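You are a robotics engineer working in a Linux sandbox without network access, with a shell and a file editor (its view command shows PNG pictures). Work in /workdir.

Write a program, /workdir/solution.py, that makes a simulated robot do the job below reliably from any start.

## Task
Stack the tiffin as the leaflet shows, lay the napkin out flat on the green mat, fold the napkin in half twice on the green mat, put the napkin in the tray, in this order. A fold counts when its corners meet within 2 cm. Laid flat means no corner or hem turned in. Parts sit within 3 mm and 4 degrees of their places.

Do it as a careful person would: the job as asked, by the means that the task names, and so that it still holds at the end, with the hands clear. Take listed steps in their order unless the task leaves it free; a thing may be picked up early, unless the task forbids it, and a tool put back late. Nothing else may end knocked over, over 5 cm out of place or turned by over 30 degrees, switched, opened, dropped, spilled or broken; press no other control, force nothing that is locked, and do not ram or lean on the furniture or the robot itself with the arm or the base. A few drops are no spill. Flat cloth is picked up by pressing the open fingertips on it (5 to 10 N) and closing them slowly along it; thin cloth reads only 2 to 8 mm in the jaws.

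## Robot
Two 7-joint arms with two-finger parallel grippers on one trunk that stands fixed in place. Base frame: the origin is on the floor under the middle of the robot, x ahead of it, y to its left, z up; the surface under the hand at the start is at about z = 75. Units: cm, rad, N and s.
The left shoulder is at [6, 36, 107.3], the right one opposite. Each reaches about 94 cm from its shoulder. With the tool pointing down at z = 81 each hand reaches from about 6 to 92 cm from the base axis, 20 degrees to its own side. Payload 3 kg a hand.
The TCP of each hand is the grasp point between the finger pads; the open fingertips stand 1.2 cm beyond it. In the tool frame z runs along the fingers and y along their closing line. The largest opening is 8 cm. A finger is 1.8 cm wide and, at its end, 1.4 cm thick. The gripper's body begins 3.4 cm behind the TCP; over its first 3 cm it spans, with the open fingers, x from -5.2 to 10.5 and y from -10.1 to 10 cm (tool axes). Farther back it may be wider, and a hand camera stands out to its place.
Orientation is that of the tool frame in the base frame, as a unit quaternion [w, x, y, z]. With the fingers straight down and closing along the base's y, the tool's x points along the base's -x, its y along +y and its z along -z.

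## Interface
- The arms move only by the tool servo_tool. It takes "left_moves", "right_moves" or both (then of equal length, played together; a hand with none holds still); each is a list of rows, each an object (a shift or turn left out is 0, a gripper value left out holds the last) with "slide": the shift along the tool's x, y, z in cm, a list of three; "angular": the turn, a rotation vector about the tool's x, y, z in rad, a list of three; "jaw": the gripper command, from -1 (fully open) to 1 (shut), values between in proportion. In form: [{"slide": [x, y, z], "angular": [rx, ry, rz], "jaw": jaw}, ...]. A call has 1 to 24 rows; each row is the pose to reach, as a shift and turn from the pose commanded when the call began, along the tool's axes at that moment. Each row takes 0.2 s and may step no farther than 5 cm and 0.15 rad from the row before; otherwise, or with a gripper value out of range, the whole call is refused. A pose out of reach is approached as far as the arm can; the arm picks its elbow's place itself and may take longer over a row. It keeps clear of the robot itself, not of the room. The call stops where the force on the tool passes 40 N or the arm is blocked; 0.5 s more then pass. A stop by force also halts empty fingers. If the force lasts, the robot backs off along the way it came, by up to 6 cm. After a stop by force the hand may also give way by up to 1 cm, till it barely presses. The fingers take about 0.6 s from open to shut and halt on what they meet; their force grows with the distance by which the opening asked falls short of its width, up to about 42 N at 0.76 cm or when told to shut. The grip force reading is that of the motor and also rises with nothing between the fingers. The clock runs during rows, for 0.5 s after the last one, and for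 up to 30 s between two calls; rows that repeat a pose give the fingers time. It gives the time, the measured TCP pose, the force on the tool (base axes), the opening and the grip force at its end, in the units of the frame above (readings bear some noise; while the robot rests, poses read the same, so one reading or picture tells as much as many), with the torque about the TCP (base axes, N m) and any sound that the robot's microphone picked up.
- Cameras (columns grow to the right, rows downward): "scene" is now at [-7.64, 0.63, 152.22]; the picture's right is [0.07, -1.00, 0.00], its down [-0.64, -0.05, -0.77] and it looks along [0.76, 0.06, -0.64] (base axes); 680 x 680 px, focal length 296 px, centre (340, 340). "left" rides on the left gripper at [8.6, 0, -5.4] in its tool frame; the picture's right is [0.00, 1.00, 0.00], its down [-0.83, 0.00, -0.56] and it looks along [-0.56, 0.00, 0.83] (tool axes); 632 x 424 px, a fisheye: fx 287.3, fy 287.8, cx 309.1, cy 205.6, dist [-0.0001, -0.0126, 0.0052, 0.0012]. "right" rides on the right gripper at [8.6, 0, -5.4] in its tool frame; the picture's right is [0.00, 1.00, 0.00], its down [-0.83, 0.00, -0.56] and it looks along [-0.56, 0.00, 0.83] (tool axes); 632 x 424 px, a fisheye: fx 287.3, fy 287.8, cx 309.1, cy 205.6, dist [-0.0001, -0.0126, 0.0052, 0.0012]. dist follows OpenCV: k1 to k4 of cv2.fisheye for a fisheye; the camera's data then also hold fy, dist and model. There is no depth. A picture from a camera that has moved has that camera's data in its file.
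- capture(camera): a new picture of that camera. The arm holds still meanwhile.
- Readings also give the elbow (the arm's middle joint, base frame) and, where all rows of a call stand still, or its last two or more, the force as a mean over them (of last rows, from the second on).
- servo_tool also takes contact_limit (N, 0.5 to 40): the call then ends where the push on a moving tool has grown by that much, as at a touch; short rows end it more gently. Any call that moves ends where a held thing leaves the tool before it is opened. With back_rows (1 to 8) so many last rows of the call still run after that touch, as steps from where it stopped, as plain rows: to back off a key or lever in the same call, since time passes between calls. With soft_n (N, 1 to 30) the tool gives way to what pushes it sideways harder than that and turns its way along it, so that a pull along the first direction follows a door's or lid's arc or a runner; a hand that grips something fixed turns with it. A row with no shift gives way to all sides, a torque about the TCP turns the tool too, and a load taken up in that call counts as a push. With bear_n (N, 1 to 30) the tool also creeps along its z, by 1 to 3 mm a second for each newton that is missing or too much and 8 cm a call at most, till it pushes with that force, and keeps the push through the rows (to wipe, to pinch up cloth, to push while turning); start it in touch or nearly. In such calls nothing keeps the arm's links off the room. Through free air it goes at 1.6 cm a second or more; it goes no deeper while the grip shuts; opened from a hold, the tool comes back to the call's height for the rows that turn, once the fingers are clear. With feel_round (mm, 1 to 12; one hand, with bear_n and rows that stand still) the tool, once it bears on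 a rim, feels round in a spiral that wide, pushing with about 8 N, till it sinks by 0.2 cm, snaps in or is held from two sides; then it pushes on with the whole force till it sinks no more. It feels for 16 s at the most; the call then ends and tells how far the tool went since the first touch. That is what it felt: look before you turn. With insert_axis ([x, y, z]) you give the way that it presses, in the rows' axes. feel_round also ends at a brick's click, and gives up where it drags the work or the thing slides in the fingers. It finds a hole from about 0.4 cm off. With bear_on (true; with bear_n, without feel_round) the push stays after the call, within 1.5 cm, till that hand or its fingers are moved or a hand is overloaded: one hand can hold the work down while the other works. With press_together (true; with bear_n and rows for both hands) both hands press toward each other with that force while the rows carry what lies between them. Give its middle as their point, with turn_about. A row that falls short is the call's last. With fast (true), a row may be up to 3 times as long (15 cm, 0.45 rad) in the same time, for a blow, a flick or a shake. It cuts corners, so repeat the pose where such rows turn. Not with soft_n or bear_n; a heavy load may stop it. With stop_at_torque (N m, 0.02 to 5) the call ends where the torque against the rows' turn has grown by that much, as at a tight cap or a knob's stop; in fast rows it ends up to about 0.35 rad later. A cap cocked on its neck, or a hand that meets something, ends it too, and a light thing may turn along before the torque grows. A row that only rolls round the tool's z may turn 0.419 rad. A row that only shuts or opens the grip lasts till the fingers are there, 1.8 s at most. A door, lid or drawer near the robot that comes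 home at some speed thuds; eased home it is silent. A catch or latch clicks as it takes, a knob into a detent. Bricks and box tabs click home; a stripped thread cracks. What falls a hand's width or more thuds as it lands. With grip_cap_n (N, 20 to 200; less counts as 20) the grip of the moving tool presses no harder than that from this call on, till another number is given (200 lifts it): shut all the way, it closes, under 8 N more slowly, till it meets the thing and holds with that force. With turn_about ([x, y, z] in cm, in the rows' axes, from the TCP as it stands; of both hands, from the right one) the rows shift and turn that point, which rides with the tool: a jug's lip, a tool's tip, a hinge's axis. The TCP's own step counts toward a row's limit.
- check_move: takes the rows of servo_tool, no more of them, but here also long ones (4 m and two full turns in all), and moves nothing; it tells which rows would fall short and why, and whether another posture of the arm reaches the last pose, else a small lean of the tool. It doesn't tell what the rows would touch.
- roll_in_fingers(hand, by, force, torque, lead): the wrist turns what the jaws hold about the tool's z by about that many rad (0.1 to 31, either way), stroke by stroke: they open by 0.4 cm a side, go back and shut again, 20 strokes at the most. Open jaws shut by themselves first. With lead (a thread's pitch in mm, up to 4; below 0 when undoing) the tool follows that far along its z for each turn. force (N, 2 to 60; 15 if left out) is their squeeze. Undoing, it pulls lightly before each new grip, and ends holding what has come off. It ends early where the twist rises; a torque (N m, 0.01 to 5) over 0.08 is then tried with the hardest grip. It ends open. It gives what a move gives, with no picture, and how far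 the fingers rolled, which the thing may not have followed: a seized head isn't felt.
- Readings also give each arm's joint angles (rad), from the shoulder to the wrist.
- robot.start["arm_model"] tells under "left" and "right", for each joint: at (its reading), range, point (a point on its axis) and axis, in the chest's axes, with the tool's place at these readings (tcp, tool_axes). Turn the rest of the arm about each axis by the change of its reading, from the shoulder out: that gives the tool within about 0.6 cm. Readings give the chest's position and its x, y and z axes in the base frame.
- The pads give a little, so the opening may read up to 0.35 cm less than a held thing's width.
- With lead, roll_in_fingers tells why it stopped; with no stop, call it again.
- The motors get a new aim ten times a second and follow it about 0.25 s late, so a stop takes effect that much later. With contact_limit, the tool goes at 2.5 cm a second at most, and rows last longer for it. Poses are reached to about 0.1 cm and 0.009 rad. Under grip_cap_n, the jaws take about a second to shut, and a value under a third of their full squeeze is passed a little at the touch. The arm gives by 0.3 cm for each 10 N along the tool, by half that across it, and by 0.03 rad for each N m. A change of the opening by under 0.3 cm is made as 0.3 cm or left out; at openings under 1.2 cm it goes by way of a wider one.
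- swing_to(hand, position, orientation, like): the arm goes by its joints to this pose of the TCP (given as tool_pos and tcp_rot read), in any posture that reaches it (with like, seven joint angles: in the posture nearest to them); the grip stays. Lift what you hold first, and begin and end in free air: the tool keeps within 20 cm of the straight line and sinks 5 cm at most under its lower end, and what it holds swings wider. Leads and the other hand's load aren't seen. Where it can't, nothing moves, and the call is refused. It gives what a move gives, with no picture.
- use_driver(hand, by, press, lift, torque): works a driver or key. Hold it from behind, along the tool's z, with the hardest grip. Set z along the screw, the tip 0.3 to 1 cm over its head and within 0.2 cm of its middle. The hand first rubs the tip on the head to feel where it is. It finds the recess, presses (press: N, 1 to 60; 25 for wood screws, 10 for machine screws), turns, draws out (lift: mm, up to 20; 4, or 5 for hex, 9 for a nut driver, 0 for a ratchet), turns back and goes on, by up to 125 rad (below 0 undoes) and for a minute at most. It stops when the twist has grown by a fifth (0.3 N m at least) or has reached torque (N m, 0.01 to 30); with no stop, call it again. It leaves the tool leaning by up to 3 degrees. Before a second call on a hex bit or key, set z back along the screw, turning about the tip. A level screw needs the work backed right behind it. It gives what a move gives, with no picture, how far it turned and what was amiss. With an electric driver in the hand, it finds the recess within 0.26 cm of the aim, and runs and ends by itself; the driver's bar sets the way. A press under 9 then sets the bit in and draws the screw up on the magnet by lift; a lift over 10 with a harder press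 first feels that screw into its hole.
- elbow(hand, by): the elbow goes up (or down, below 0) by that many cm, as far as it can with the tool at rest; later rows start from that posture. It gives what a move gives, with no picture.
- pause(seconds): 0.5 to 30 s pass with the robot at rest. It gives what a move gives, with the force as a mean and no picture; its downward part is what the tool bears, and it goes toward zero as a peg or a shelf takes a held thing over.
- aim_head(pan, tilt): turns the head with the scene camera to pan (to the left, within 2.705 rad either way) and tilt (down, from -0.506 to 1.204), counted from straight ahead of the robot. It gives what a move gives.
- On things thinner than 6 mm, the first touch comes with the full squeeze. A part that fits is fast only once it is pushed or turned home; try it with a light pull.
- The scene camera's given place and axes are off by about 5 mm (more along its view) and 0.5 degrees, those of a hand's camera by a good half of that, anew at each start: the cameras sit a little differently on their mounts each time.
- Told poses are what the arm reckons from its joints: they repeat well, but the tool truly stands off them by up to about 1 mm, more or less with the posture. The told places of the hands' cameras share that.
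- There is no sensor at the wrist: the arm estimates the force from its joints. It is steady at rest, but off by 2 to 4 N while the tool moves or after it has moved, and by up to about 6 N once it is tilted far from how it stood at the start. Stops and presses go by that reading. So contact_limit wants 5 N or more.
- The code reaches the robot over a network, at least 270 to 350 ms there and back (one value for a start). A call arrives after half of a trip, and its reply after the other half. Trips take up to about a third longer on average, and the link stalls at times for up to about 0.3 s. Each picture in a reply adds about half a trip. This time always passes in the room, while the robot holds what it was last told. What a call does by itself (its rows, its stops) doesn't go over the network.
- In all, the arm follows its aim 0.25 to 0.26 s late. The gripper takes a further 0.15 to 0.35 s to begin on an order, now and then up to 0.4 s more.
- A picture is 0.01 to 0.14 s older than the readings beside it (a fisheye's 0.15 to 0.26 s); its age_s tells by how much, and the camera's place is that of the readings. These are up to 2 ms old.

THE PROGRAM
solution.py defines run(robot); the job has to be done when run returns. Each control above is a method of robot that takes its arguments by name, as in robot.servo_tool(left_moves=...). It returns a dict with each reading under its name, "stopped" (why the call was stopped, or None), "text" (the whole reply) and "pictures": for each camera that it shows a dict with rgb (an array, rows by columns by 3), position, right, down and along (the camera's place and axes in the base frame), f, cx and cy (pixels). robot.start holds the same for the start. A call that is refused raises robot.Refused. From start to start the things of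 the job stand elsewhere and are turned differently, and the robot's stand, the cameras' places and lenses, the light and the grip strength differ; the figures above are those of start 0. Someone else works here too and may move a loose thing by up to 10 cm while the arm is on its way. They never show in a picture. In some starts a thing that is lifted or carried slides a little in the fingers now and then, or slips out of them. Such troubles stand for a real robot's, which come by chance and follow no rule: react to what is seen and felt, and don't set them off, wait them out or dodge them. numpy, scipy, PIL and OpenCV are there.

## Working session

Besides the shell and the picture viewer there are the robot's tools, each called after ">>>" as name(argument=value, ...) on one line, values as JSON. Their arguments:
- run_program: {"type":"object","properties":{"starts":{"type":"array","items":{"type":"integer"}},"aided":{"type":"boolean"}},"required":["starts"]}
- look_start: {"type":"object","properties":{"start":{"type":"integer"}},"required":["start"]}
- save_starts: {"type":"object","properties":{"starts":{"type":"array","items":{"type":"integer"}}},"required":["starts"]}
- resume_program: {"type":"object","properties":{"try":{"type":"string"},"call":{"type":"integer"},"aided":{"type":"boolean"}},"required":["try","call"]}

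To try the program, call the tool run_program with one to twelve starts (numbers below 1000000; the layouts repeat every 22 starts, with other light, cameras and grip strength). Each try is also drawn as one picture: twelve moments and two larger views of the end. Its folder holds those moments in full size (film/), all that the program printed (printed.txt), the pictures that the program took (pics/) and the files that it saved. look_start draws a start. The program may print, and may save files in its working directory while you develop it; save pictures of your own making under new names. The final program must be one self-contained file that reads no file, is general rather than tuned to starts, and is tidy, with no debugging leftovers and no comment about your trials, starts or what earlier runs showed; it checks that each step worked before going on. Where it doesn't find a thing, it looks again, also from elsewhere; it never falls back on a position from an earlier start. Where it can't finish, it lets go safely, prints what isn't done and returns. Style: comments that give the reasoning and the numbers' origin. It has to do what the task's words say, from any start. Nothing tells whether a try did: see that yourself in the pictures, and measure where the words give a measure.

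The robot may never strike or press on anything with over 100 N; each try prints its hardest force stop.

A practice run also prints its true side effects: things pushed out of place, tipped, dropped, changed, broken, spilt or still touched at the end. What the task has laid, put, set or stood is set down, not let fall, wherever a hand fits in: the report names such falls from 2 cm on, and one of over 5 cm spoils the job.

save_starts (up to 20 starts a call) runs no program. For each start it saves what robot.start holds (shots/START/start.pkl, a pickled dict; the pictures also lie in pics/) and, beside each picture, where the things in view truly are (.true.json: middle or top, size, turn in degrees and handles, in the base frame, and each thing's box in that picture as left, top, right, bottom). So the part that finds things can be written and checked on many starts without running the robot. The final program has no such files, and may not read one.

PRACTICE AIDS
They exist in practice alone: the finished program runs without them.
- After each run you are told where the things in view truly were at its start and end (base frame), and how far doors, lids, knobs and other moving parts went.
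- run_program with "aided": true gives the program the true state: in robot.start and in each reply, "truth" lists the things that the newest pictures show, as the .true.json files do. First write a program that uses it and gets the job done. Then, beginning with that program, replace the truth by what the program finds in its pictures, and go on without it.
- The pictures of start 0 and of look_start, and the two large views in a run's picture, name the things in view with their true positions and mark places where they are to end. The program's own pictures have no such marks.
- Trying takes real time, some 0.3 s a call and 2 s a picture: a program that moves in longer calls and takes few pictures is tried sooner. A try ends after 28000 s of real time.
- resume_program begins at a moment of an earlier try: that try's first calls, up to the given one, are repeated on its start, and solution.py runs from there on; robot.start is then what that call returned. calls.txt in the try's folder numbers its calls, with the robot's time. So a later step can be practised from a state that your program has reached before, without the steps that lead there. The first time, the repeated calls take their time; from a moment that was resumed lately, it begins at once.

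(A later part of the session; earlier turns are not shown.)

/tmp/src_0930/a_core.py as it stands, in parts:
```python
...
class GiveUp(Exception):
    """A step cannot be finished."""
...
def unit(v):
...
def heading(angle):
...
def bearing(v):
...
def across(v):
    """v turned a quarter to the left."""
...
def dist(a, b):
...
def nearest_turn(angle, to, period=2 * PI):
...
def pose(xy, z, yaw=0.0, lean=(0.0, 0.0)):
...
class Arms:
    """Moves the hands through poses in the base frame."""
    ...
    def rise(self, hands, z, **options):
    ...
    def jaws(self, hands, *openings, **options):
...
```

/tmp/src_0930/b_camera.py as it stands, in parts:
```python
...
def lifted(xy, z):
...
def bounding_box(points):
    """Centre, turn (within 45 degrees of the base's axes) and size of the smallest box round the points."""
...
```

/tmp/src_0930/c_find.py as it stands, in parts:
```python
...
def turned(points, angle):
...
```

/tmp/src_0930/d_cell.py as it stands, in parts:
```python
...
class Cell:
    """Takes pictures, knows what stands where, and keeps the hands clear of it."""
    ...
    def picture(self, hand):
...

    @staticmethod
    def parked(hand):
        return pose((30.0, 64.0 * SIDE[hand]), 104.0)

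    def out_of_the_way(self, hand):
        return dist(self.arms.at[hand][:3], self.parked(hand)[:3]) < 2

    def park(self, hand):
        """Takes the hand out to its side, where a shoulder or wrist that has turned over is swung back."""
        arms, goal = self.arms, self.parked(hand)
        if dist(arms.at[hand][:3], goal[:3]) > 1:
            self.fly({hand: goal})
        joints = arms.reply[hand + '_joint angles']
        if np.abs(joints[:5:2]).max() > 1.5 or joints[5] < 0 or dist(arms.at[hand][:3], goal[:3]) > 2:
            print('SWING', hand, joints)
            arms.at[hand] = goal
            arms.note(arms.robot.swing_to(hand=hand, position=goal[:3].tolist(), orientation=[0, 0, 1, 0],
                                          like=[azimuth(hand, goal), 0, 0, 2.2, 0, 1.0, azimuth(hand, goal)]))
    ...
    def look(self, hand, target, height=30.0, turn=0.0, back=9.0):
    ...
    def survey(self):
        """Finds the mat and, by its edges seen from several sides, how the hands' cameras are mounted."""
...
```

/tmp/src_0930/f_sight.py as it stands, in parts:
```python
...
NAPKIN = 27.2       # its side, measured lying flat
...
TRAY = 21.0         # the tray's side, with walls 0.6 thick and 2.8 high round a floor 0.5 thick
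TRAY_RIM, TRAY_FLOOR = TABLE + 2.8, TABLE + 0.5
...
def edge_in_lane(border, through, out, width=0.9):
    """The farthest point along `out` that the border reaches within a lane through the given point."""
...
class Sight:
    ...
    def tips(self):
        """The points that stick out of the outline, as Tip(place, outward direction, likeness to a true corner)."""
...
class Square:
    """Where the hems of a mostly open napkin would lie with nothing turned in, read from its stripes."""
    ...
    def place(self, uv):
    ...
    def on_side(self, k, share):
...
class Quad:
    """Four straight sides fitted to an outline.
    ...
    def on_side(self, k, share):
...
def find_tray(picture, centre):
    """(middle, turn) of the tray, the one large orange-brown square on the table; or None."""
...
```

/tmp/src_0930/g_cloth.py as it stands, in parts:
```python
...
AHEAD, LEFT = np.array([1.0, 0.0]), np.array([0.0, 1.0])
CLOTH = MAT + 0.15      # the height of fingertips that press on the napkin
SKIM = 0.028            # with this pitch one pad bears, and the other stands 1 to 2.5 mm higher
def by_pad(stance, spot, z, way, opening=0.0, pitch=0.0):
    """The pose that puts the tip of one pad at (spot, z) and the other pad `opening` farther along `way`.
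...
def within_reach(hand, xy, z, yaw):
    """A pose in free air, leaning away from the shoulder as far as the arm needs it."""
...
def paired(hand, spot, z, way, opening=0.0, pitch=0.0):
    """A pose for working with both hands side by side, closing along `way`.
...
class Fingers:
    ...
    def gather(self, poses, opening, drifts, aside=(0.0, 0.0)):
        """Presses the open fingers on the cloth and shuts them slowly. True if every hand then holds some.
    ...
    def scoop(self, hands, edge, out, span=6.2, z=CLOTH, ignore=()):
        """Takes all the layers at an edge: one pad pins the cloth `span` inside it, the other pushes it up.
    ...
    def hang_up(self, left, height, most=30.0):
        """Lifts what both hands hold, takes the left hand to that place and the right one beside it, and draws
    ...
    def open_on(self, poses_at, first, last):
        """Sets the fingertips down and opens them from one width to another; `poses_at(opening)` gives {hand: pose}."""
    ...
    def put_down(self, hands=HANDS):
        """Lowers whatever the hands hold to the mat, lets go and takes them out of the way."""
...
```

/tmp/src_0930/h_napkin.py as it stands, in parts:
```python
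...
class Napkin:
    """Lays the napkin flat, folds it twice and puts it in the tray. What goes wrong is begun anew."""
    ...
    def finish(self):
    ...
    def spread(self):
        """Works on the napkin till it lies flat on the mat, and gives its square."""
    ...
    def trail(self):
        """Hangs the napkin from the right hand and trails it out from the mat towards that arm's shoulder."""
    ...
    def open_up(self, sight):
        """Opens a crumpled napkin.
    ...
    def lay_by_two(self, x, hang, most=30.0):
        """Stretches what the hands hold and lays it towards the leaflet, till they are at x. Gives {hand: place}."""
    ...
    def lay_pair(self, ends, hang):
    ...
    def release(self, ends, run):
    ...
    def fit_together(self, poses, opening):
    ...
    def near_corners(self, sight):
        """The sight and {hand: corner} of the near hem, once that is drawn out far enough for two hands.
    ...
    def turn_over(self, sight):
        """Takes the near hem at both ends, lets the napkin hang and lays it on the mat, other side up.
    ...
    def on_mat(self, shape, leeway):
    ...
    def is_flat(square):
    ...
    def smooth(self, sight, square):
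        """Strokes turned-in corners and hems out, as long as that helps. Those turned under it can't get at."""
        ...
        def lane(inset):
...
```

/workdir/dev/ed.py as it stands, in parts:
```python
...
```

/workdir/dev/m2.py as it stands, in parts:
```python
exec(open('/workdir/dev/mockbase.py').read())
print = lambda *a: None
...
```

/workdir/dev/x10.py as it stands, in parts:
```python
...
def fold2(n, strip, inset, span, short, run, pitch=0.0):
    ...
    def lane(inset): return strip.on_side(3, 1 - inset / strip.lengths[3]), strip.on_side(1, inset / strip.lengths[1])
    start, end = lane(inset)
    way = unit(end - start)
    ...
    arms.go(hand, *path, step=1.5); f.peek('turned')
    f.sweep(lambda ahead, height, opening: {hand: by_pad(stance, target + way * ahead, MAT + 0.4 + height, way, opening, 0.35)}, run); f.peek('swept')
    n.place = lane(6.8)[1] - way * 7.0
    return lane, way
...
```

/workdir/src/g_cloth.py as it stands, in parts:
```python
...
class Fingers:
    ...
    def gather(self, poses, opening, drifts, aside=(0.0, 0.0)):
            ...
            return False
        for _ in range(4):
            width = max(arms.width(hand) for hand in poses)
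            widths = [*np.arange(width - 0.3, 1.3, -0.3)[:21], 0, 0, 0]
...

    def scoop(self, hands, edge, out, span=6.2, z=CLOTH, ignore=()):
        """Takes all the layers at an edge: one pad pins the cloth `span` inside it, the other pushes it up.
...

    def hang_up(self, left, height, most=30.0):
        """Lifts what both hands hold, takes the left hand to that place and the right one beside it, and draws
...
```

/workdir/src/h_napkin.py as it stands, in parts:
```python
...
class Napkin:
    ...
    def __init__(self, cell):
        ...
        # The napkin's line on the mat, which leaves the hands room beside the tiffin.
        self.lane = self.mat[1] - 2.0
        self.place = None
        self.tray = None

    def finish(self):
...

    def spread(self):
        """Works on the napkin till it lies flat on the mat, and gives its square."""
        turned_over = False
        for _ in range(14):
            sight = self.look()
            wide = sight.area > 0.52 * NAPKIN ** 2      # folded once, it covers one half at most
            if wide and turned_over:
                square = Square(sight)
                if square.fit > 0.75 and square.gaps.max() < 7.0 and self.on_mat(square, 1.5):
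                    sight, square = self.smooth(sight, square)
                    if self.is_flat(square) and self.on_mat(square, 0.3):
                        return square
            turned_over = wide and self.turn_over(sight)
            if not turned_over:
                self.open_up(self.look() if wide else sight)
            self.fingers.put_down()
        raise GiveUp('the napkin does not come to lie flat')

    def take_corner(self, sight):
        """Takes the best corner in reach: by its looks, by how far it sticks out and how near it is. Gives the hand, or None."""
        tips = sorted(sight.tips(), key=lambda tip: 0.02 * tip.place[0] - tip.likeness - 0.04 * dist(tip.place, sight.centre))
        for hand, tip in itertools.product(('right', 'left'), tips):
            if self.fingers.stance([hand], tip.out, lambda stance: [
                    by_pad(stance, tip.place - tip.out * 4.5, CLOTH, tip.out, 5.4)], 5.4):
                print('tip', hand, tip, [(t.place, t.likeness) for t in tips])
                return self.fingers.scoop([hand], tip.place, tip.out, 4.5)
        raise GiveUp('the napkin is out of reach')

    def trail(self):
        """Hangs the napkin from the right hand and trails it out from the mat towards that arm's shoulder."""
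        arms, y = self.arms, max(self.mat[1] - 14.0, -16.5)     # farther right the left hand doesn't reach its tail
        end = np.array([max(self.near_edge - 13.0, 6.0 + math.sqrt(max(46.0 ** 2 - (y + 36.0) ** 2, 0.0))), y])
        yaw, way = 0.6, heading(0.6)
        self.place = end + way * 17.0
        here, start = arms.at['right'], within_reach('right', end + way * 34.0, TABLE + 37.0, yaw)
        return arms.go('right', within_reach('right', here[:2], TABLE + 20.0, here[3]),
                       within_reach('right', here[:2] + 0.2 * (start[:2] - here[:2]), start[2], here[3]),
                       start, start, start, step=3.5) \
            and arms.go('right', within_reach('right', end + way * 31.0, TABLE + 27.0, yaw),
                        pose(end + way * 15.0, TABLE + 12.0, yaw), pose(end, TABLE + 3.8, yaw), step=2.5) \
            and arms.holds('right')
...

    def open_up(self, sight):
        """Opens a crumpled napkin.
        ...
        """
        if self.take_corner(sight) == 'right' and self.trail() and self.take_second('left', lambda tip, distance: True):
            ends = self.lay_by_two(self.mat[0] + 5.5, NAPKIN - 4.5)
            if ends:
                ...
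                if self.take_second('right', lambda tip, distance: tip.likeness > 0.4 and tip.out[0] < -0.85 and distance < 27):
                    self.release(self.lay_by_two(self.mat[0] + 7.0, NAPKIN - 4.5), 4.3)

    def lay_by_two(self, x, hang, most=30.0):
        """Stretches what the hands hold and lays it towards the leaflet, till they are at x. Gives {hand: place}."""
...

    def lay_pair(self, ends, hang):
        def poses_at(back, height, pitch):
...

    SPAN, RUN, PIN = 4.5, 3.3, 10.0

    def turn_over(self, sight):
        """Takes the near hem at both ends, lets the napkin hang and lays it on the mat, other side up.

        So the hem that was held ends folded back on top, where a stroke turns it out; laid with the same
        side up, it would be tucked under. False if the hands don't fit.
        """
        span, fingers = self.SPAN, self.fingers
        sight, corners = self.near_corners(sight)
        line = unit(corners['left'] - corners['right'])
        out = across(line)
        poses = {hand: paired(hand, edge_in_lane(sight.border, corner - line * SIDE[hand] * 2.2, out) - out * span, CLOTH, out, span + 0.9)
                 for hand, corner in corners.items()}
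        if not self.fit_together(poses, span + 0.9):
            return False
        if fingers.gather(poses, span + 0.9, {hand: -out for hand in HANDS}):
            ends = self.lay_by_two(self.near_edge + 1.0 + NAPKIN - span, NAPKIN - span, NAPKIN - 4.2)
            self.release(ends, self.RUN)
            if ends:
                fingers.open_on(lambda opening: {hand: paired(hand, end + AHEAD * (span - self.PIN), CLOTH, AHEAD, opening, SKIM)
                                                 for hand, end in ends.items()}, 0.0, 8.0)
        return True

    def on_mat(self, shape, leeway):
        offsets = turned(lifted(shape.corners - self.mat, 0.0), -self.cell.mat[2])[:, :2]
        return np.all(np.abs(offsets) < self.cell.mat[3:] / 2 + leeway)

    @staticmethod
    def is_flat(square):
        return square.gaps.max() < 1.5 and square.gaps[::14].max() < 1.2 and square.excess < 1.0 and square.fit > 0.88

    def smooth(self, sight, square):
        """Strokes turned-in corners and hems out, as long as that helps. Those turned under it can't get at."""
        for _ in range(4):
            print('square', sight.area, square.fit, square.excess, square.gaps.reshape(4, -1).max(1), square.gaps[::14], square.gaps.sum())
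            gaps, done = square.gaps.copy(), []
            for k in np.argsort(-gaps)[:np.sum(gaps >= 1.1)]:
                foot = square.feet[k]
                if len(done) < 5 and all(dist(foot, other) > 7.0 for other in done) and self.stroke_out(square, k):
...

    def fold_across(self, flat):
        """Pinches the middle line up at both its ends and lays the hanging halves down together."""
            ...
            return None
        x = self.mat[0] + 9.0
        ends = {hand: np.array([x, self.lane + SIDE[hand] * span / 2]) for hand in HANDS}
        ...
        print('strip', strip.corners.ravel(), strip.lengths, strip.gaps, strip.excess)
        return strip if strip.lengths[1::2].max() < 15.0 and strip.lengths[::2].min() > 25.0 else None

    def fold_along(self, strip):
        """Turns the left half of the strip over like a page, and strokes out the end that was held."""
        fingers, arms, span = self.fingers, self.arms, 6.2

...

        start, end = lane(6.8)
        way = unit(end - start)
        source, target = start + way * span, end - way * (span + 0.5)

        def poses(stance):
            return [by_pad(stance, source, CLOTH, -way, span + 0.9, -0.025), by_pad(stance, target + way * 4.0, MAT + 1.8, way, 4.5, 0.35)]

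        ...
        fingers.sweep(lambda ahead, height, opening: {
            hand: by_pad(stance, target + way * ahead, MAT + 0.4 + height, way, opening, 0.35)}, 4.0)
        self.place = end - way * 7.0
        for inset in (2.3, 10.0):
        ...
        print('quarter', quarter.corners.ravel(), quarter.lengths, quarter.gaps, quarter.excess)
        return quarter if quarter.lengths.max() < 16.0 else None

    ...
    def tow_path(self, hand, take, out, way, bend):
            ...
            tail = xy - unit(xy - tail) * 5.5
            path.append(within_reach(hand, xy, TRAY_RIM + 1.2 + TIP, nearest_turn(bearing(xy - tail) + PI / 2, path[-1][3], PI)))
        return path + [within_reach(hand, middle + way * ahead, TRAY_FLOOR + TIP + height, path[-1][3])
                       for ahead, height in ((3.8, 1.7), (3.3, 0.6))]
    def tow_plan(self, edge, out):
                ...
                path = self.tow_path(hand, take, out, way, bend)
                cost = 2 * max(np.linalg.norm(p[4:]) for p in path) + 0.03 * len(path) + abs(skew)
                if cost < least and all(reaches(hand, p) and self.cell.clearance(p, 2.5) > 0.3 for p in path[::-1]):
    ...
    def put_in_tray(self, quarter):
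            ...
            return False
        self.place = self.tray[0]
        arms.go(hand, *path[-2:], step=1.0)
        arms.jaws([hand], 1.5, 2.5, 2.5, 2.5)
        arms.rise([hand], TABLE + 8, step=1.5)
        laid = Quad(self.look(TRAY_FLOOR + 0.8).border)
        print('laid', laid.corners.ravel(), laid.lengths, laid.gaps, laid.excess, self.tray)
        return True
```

```bash
cd /workdir; cat > /tmp/e.py <<'E'
import sys; sys.path.insert(0,'/workdir/dev')
from ed import *
sub(H,"self.lane = self.mat[1] - 2.0\n        self.place = None\n        self.tray = None\n","self.lane = self.mat[1] - 1.4\n        self.place = None\n        self.tray = None\n        self.open_corner = self.mat     # where the napkin's corners were last meant to meet\n")
sub(H,"for _ in range(4):\n            flat = self.spread()","for _ in range(8):\n            flat = self.spread()")
block(H,"    def spread(self):","    def trail(self):",'''    def spread(self):
        """Works on the napkin till it lies flat on the mat, and gives its square."""
        turned_over = False
        for _ in range(14):
            sight = self.look()
            _, turn, size = bounding_box(sight.border)
            folded = sight.area > 0.8 * size.prod() and size.min() < 17.0
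            wide = sight.area > 0.52 * NAPKIN ** 2 and not folded
            if wide:
                square = Square(sight)
                if turned_over and square.fit > 0.75 and square.gaps.max() < 7.0 and self.on_mat(square, 1.5):
                    sight, square = self.smooth(sight, square)
                if self.is_flat(square) and self.on_mat(square, 0.3):
                    return square
            turned_over = wide and self.turn_over(sight)
            unfolded = folded and size[1] > 24.0 and abs(turn) < 0.3 and self.unfold(Quad(sight.border))
            if not (turned_over or unfolded):
                self.open_up(self.look() if wide else sight, folded)
            self.fingers.put_down()
        raise GiveUp('the napkin does not come to lie flat')

    def take_corner(self, sight, folded):
        """Takes the best corner in reach: by its looks, by how far it sticks out and how near it is. Gives the hand, or None.

        Of a folded napkin it pinches only the top layer, by its open corner.
        """
        def order(tip):
            if folded:
                return dist(tip.place, self.open_corner)
            return 0.02 * tip.place[0] - tip.likeness - 0.04 * dist(tip.place, sight.centre)

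        for hand, tip in itertools.product(('right', 'left'), sorted(sight.tips(), key=order)):
            pin = tip.place - tip.out * (8.5 if folded else 4.5)
            hand, stance = self.fingers.stance([hand], tip.out, lambda stance: [by_pad(stance, pin, CLOTH, tip.out, 5.4)], 5.4) or (None, None)
            if hand:
                print('tip', hand, tip, folded)
                grip = by_pad(stance, pin, CLOTH + 0.4 * folded, tip.out, 5.4)
                return hand if self.fingers.gather({hand: grip}, 5.4, {hand: -tip.out}) else None
        raise GiveUp('the napkin is out of reach')

''')
sub(H,"    def open_up(self, sight):","    def open_up(self, sight, folded):")
sub(H,"self.take_corner(sight) ==","self.take_corner(sight, folded) ==")
sub(H,"ends = self.lay_by_two(self.mat[0] + 5.5, NAPKIN - 4.5)","ends = self.lay_by_two(self.mat + (5.5, -3.5), NAPKIN - 4.5)")
sub(H,"self.lay_by_two(self.mat[0] + 7.0, NAPKIN - 4.5)","self.lay_by_two(self.mat + (7.0, -3.5), NAPKIN - 4.5)")
block(H,"    def lay_by_two(","    def lay_pair(",'''    def lay_by_two(self, middle, hang, most=30.0):
        """Stretches what the hands hold and lays it towards the leaflet, till they stand either side of `middle`.

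        Gives {hand: place}.
        """
        left = np.array([middle[0], self.mat[1] + 10.0])        # the left hand's body then just passes the tiffin
        span = min(self.fingers.hang_up(left - AHEAD * (hang + 5.0), hang + 3.0, most), 26.0)
        left[1] = min(left[1], middle[1] + span / 2)
        self.place = left - (9.0, 11.5)
        return self.lay_pair({'left': left, 'right': left - LEFT * span}, hang)

''')
block(H,"    SPAN, RUN, PIN =","    def on_mat(",'''    def turn_over(self, sight):
        """Takes the near hem at both ends, lets the napkin hang and lays it on the mat, other side up.

        So the hem that was held ends folded back on top, where a stroke turns it out; laid with the same
        side up, it would be tucked under. False if the hands don't fit.
        """
        span, fingers = 4.5, self.fingers
        sight, corners = self.near_corners(sight)
        line = unit(corners['left'] - corners['right'])
        out = across(line)
        for inset in (2.2, 3.4, 4.6):       # the left hand may need more room beside the tiffin
            spots = {'left': corners['left'] - line * inset, 'right': corners['right'] + line * 2.2}
            poses = {hand: paired(hand, edge_in_lane(sight.border, spot, out) - out * span, CLOTH, out, span + 0.9)
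                     for hand, spot in spots.items()}
            if self.fit_together(poses, span + 0.9):
                break
        else:
            return False
        if fingers.gather(poses, span + 0.9, {hand: -out for hand in HANDS}):
            middle = np.array([self.near_edge + 1.0 + NAPKIN - span, self.lane + (2.2 - inset) / 2])
            ends = self.lay_by_two(middle, NAPKIN - span, NAPKIN - 2.0 - inset)
            self.release(ends, 5.0)
            if ends:
                fingers.open_on(lambda opening: {hand: paired(hand, end + AHEAD * (span - 10.0), CLOTH, AHEAD, opening, SKIM)
                                                 for hand, end in ends.items()}, 0.0, 8.0)
        return True

    def unfold(self, strip):
        """Opens a fold that came out uneven: a pinch takes only the top layer. False if the hands don't fit."""
        poses = self.middle_pinch(strip, 5.2, CLOTH + 0.2)
        if not self.fit_together(poses, 5.2):
            return False
        if self.fingers.gather(poses, 5.2, {hand: np.zeros(2) for hand in HANDS}):
            self.release(self.lay_by_two(self.mat + (6.0, -2.0), 20.0, NAPKIN - 4.4), 1.0)
        return True

''')
block(H,"    def fold_across(","        x = self.mat[0] + 9.0",'''    @staticmethod
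    def middle_pinch(shape, opening, z):
        """{hand: pose} astride the line between the middles of the left and the right side, 2.3 inside its ends."""
        spots = {'left': shape.on_side(3, 0.5), 'right': shape.on_side(1, 0.5)}
        line = unit(spots['left'] - spots['right'])
        return {hand: paired(hand, spot - line * SIDE[hand] * 2.3 + across(line) * opening / 2, z, -across(line), opening)
                for hand, spot in spots.items()}

    PINCH, FOLD, TOW = 3.6, (6.2, 4.0, 6.8, 0.025), (2.6, 0.35)

    def fold_across(self, flat):
        """Pinches the middle line up at both its ends and lays the hanging halves down together."""
        poses = self.middle_pinch(flat, self.PINCH, CLOTH)
        span = dist(poses['left'][:2], poses['right'][:2])
        if not self.fingers.gather(poses, self.PINCH, {hand: np.zeros(2) for hand in HANDS}):
            return None
''')
sub(H,"        return strip if strip.lengths[1::2].max() < 15.0 and strip.lengths[::2].min() > 25.0 else None","        even = strip.lengths[1::2].max() < 13.7 and np.all(np.abs(strip.lengths[::2] - 26.8) < 1.3)\n        return strip if even and strip.gaps.max() < 1.3 and strip.excess < 1.1 else None")
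sub(H,"fingers, arms, span = self.fingers, self.arms, 6.2","fingers, arms, (span, run, inset, dip) = self.fingers, self.arms, self.FOLD")
sub(H,"start, end = lane(6.8)","start, end = lane(inset)")
sub(H,"end - way * (span + 0.5)","end - way * (span + 0.9)")
sub(H,"span + 0.9, -0.025), by_pad(stance, target + way * 4.0,","span + 0.9, -dip), by_pad(stance, target + way * run,")
sub(H,"way, opening, 0.35)}, 4.0)\n        self.place = end - way * 7.0","way, opening, 0.35)}, run)\n        self.place, self.open_corner = end - way * 7.0, strip.corners[1]")
sub(H,"        return quarter if quarter.lengths.max() < 16.0 else None",'''        return quarter if self.is_quarter(quarter) else None

    @staticmethod
    def is_quarter(quad):
        return 11.8 < quad.lengths.min() and quad.lengths.max() < 14.0 and quad.gaps.max() < 1.1 and quad.excess < 0.9''')
sub(H,'''            path.append(within_reach(hand, xy, TRAY_RIM + 1.2 + TIP, nearest_turn(bearing(xy - tail) + PI / 2, path[-1][3], PI)))
''','''            rise = np.clip((20.0 - dist(xy, middle)) / 6.0, 0.0, 1.0)
            p = within_reach(hand, xy, TRAY_RIM + TIP + 1.2 + (self.TOW[0] - 1.2) * rise, nearest_turn(bearing(xy - tail) + PI / 2, path[-1][3], PI))
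            path.append(pose(p, p[2], p[3], p[4:] + unit(tail - xy) * self.TOW[1] * rise))
''')
sub(H,"cost = 2 * max(np.linalg.norm(p[4:]) for p in path)","cost = 2 * max(abs(p[4:] @ heading(p[3])) for p in path)")
block(H,"        self.place = self.tray[0]\n",None,'''        self.place = self.tray[0]
        self.open_corner = self.place + turned(lifted(quarter.corners[1] - quarter.centre, 0.0), path[-1][3] - path[0][3])[:2]
        arms.go(hand, *path[-2:], step=1.0, contact_limit=10)
        arms.jaws([hand], 1.5, 2.5, 2.5, 2.5)
        arms.rise([hand], TABLE + 8, step=1.5)
        self.find_tray()
        laid = Quad(self.look(TRAY_FLOOR + 0.8).border)
        print('laid', laid.corners.ravel(), laid.lengths, laid.gaps, laid.excess, self.tray)
        inside = turned(lifted(laid.border - self.tray[0], 0.0), -self.tray[1])[:, :2]
        return self.is_quarter(laid) and np.abs(inside).max() < TRAY / 2 - 0.6
''')
block(G,"    def scoop(self","    def hang_up(","")
E
python3 /tmp/e.py; grep -n "scoop\|def turned" -A3 src/*.py | head -30; python3 dev/m2.py; python3 dev/m3.py
```

```text
src/c_find.py:20:def turned(points, angle):
src/c_find.py-21-    return points @ Rotation.from_rotvec([0.0, 0.0, angle]).as_matrix().T
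src/c_find.py-22-
src/c_find.py-23-
home True
True
False
2.5 t 282
    ('home', 'left', 'clear') (np.float64(-0.0), array([80.28, 12.5 , 76.73,  1.57,  0.35,  0.  ]))
    ('home', 'right', 'clear') (np.float64(-0.0), array([ 80.28, -10.5 ,  76.73,   1.57,   0.35,  -0.  ]))
0 2.5 [ 56.5 -30. ] -0.28 ('right', 39, 'skew 0.03', 'lean 0.35') 0.2
1 -7.5 [ 60.5 -39.4] -0.05 ('right', 38, 'skew 0.02', 'lean 0.35') 0.3
2 2.5 [ 59.4 -30.8] -0.31 ('right', 40, 'skew 0.06', 'lean 0.35') 0.2
3 2.5 [ 59.9 -28.2] -0.03 ('right', 37, 'skew 0.02', 'lean 0.35') 0.2
4 2.5 [ 54.6 -29.9] -0.1 ('right', 38, 'skew -0.00', 'lean 0.35') 0.2
5 2.5 [ 60.7 -29.5] -0.16 ('right', 39, 'skew 0.04', 'lean 0.35') 0.2
6 12.5 [ 58.6 -17.7] 0.05 ('right', 36, 'skew -0.01', 'lean 0.35') 0.2
7 12.5 [ 52.4 -21.6] -0.49 ('left', 40, 'skew 0.04', 'lean 0.35') 0.2
8 2.5 [ 61.4 -33.6] 0.05 ('right', 41, 'skew 0.01', 'lean 0.35') 0.3
9 12.5 [ 60.3 -21.1] -0.16 ('right', 40, 'skew 0.04', 'lean 0.35') 0.2
10 2.5 [ 56.2 -30.4] -0.12 ('right', 38, 'skew 0.01', 'lean 0.35') 0.2
11 12.5 [ 61.3 -19. ] 0.1 ('right', 38, 'skew 0.00', 'lean 0.35') 0.2
12 12.5 [ 57.9 -19.8] -0.12 ('right', 38, 'skew 0.02', 'lean 0.35') 0.2
13 2.5 [ 57.4 -31.5] 0.33 ('right', 39, 'skew -0.22', 'lean 0.35') 0.3
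14 2.5 [ 60.8 -32.6] 0.23 ('right', 40, 'skew -0.19', 'lean 0.35') 0.3
15 2.5 [ 60.7 -30.2] 0.28 ('right', 38, 'skew -0.20', 'lean 0.35') 0.3
16 12.5 [ 60.8 -19.5] -0.1 ('right', 39, 'skew 0.03', 'lean 0.35') 0.2
17 2.5 [ 54.1 -32.7] -0.14 ('right', 40, 'skew 0.00', 'lean 0.35') 0.2
18 12.5 [ 61.6 -19.5] 0.19 ('right', 38, 'skew -0.01', 'lean 0.35') 0.2
19 22.5 [ 54.8 -12.6] -0.54 ('left', 42, 'skew 0.06', 'lean 0.35') 0.1
20 12.5 [ 53.6 -18.1] -0.05 ('left', 37, 'skew -0.19', 'lean 0.35') 0.2
21 2.5 [ 58.2 -30.9] 0.4 ('right', 39, 'skew -0.23', 'lean 0.35') 0.3Traceback (most recent call last):
  File "/workdir/dev/m2.py", line 15, in <module>
    n.take_corner(s); n.trail(); hold = cell.arms.at['right'][:2]; spot = hold + heading(0.6) * 24
    ~~~~~~~~~~~~~^^^
TypeError: Napkin.take_corner() missing 1 required positional argument: 'folded'
```

```bash
cd /workdir; sed -i 's/n.take_corner(s); /n.take_corner(s, False); /' dev/m2.py; python3 - <<'E'
import sys; sys.path.insert(0,'/workdir/dev')
from ed import *
sub(H,"self.release(ends, 5.0)","self.release(ends, 4.8)")
E
cat >> dev/m2.py <<'E'
    m.worst = {}; m.stage = 'unfold'; m.poly = rect(63.7, 78.0, n.lane - 13.6, n.lane + 13.6); n.place = m.poly.mean(0); _print(n.unfold(Quad(n.look().border))); n.fingers.put_down()
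    m.stage = 'unq'; m.poly = rect(64.7, 78.0, n.lane - 13.6, n.lane - 0.6); n.open_corner = m.poly[0]; n.place = m.poly.mean(0); _print(n.take_corner(n.look(), True), cell.arms.at['right']); n.trail(); n.fingers.put_down()
    m.stage = 'unt'; m.poly = turned(lifted(rect(-6.5, 6.5, -6.5, 6.5), 0), -0.3)[:, :2] + n.tray[0]; n.open_corner = m.poly[2]; n.place = m.poly.mean(0); _print(n.take_corner(n.look(), True), cell.arms.at['right']); n.trail(); n.fingers.put_down()
    for k, v in m.worst.items(): _print('   ', k, v)
E
python3 dev/m2.py
cat > dev/x8.py <<'E'
import os, re
LIMIT = 640
m = re.search(r'start(\d+)', os.getcwd()); START = int(m[1]) if m else 0
ORDER = [95, 96, 88, 90, 94, 98, 111, 85, 99, 101, 102, 108]
IDX = ORDER.index(START) if START in ORDER else START
def peek(self, tag):
    log('   @', tag)
    self.cell.picture(min(HANDS, key=lambda h: self.arms.at[h][2] + 0.1 * abs(self.arms.at[h][1])))
def peeking(cls, name):
    f = getattr(cls, name)
    def g(self, *a, **k):
        r = f(self, *a, **k)
        if PEEK[0]: peek(self, name)
        return r
    setattr(cls, name, g)
PEEK = [False]
for n in ('gather', 'sweep'): peeking(Fingers, n)
def staged(name, on, margin):
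    f = getattr(Napkin, name)
    def g(self, *a, **k):
        if self.arms.reply['time_s'] > LIMIT - margin: raise GiveUp('time')
        PEEK[0] = on
        return f(self, *a, **k)
    setattr(Napkin, name, g)
traced(Napkin, 'unfold')
for a in (('open_up', False, 110), ('unfold', True, 30), ('turn_over', False, 70), ('smooth', False, 0), ('fold_across', True, 40), ('fold_along', True, 20), ('put_in_tray', True, -20)): staged(*a)
_note2 = Arms.note
STATE = {'flip': {h: False for h in HANDS}, 'prev': None, 'things': {}}
def note2(self, r):
    for h in HANDS:
        q = r[h + '_joint angles']; flip = abs(q[0]) > 1.5 and abs(q[2]) > 1.5 or q[5] < 0
        if flip != STATE['flip'][h]:
            log('   FLIP', h, flip, r['time_s'], 'from', STATE['prev'][h], 'to', r[h + '_tool_pos'], self.at[h][3:], q)
        STATE['flip'][h] = flip
        if 'meet the other' in r['text'] or 'leant' in r['text'] or 'passed its limit' in r['text'] and h + ' hand' in r['text']:
            log('   joints', h[0], r[h + '_tool_pos'], q, r[h + '_wrist_force'])
    for name in ('tiffin leaflet', 'tray'):
        t = truth(r, name)
        if t:
            if name in STATE['things'] and dist(t['centre'], STATE['things'][name][0]) > 0.15: log('   MOVED', name, STATE['things'][name], t['centre'], r['time_s'])
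            STATE['things'][name] = t['centre'], r['time_s']
    out = _note2(self, r)
    STATE['prev'] = {h: (self.at[h].copy(), r[h + '_joint angles']) for h in HANDS}
    return out
Arms.note = note2
_isq = Napkin.is_quarter
def main(robot):
    cell = Cell(robot)
    cell.survey()
    log('mat', cell.mat, 'mounts', [list(np.round(cell.mounts[h], 4)) for h in HANDS].__repr__().replace('np.float64', ''))
    fake_tiffin(cell)
    n = Napkin(cell)
    n.FOLD = [(6.2, 4.0, 6.8, 0.025), (4.7, 5.0, 6.8, 0.035), (4.7, 5.0, 5.0, 0.035)][IDX % 3]
    n.TOW = [(2.6, 0.35), (3.0, 0.0)][IDX % 2]
    log('VARIANT', n.FOLD, n.TOW)
    calls = [0]
    def isq(q):
        calls[0] += 1; log('   is_quarter', _isq(q))
        return _isq(q) or calls[0] == 1 and IDX % 4 != 3
    n.is_quarter = isq
    n.finish()
    log('DONE', cell.arms.reply['time_s'])
E
dev/mk.sh x6 x8
```

```text
home True
True
False
2.5 t 282
    ('home', 'left', 'clear') (np.float64(-0.0), array([80.08, 12.5 , 76.73,  1.57,  0.35,  0.  ]))
    ('home', 'right', 'clear') (np.float64(-0.0), array([ 80.08, -10.5 ,  76.73,   1.57,   0.35,  -0.  ]))
Traceback (most recent call last):
  File "/workdir/dev/m2.py", line 16, in <module>
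    n.fingers.gather({'left': paired('left', spot, CLOTH, heading(0.7 + PI / 2), 5.4)}, 5.4, {'left': np.zeros(2)}); n.release(n.lay_by_two(n.mat[0] + 5.5, 22.7), 3.0); n.fingers.put_down()
                                                                                                                               ~~~~~~~~~~~~^^^^^^^^^^^^^^^^^^^^^^
  File "src", line 1418, in lay_by_two
IndexError: invalid index to scalar variable.
```

```bash
cd /workdir; sed -i 's/n.lay_by_two(n.mat\[0\] + 5.5, 22.7)/n.lay_by_two(n.mat + (5.5, -3.5), 22.7)/' dev/m2.py; python3 dev/m2.py 2>&1 | cut -c1-220
```

```text
home True
True
False
2.5 t 282
    ('home', 'left', 'clear') (np.float64(-0.0), array([80.08, 12.5 , 76.73,  1.57,  0.35,  0.  ]))
    ('home', 'right', 'clear') (np.float64(-0.0), array([ 80.08, -10.5 ,  76.73,   1.57,   0.35,  -0.  ]))
True
right [70.99 -6.47 76.25 -0.78 -0.   -0.  ]
right [ 57.51 -30.28  76.25  -1.08  -0.    -0.  ]
home True
True
False
-7.5 t 253
    ('home', 'left', 'clear') (np.float64(-0.0), array([80.08,  2.32, 76.73,  1.57,  0.35,  0.  ]))
    ('home', 'right', 'clear') (np.float64(-0.0), array([ 80.08, -20.13,  76.73,   1.57,   0.35,   0.  ]))
True
right [ 71.1  -16.61  76.25  -0.83  -0.    -0.  ]
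right [ 57.59 -40.52  76.25  -1.03  -0.     0.  ]
home True
True
False
12.5 t 262
    ('home', 'left', 'clear') (np.float64(-0.0), array([80.08, 22.5 , 76.73,  1.57,  0.35, -0.  ]))
    ('home', 'right', 'clear') (np.float64(-0.0), array([80.08, -0.5 , 76.73,  1.57,  0.35, -0.  ]))
    ('open', 'hands') (np.float64(-2.78), array([ 55.42,  14.12, 100.9 ,   0.7 ,   0.  ,  -0.  ]), array([ 37.35,  -1.5 , 100.9 ,   0.6 ,  -0.4 ,   0.  ]))
True
right [71.07  3.42 76.25 -0.82 -0.   -0.  ]
right [ 57.6  -20.24  76.25  -1.08  -0.    -0.  ]
home True
True
False
22.5 t 279
    ('home', 'right', 'stretch') (71.45, array([80.09,  9.09, 76.73,  1.57,  0.35,  0.28]))
    ('home', 'right', 'clear') (np.float64(0.03), array([80.09,  9.09, 76.73,  1.57,  0.35,  0.28]))
    ('home', 'left', 'clear') (np.float64(-0.0), array([80.08, 32.5 , 76.73,  1.57,  0.35,  0.  ]))
True
right [70.75 13.75 76.46 -0.81  0.19 -0.2 ]
right [ 57.54 -10.25  76.25  -1.1   -0.    -0.  ]
    ('unq', 'right', 'stretch') (73.21, array([70.75, 13.75, 76.46, -0.81,  0.19, -0.2 ]))
```

```bash
cd /workdir; python3 - <<'E'
import sys; sys.path.insert(0,'/workdir/dev')
from ed import *
block(H,"            pin = tip.place - tip.out * (8.5","        raise GiveUp('the napkin is out of reach')",'''            pin, z = (tip.place - tip.out * 8.5, CLOTH + 0.4) if folded else (tip.place - tip.out * 4.5, CLOTH)
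            plan = self.fingers.stance([hand], tip.out, lambda stance: [by_pad(stance, pin, z, tip.out, w) for w in (5.4, 0.0)], 5.4)
            if plan:
                print('tip', hand, tip, folded)
                taken = self.fingers.gather({hand: by_pad(plan[1], pin, z, tip.out, 5.4)}, 5.4, {hand: tip.out * (folded - 1)})
                return hand if taken else None
''')
E
python3 dev/m2.py 2>&1 | cut -c1-220 | tail -5; dev/mk.sh x6 x8
```

```text
    ('home', 'right', 'clear') (np.float64(0.03), array([80.09,  9.09, 76.73,  1.57,  0.35,  0.28]))
    ('home', 'left', 'clear') (np.float64(-0.0), array([80.08, 32.5 , 76.73,  1.57,  0.35,  0.  ]))
True
right [68.8  15.63 76.41  0.77  0.14  0.14]
right [59.95 -9.03 76.25 -1.1  -0.   -0.  ]
```

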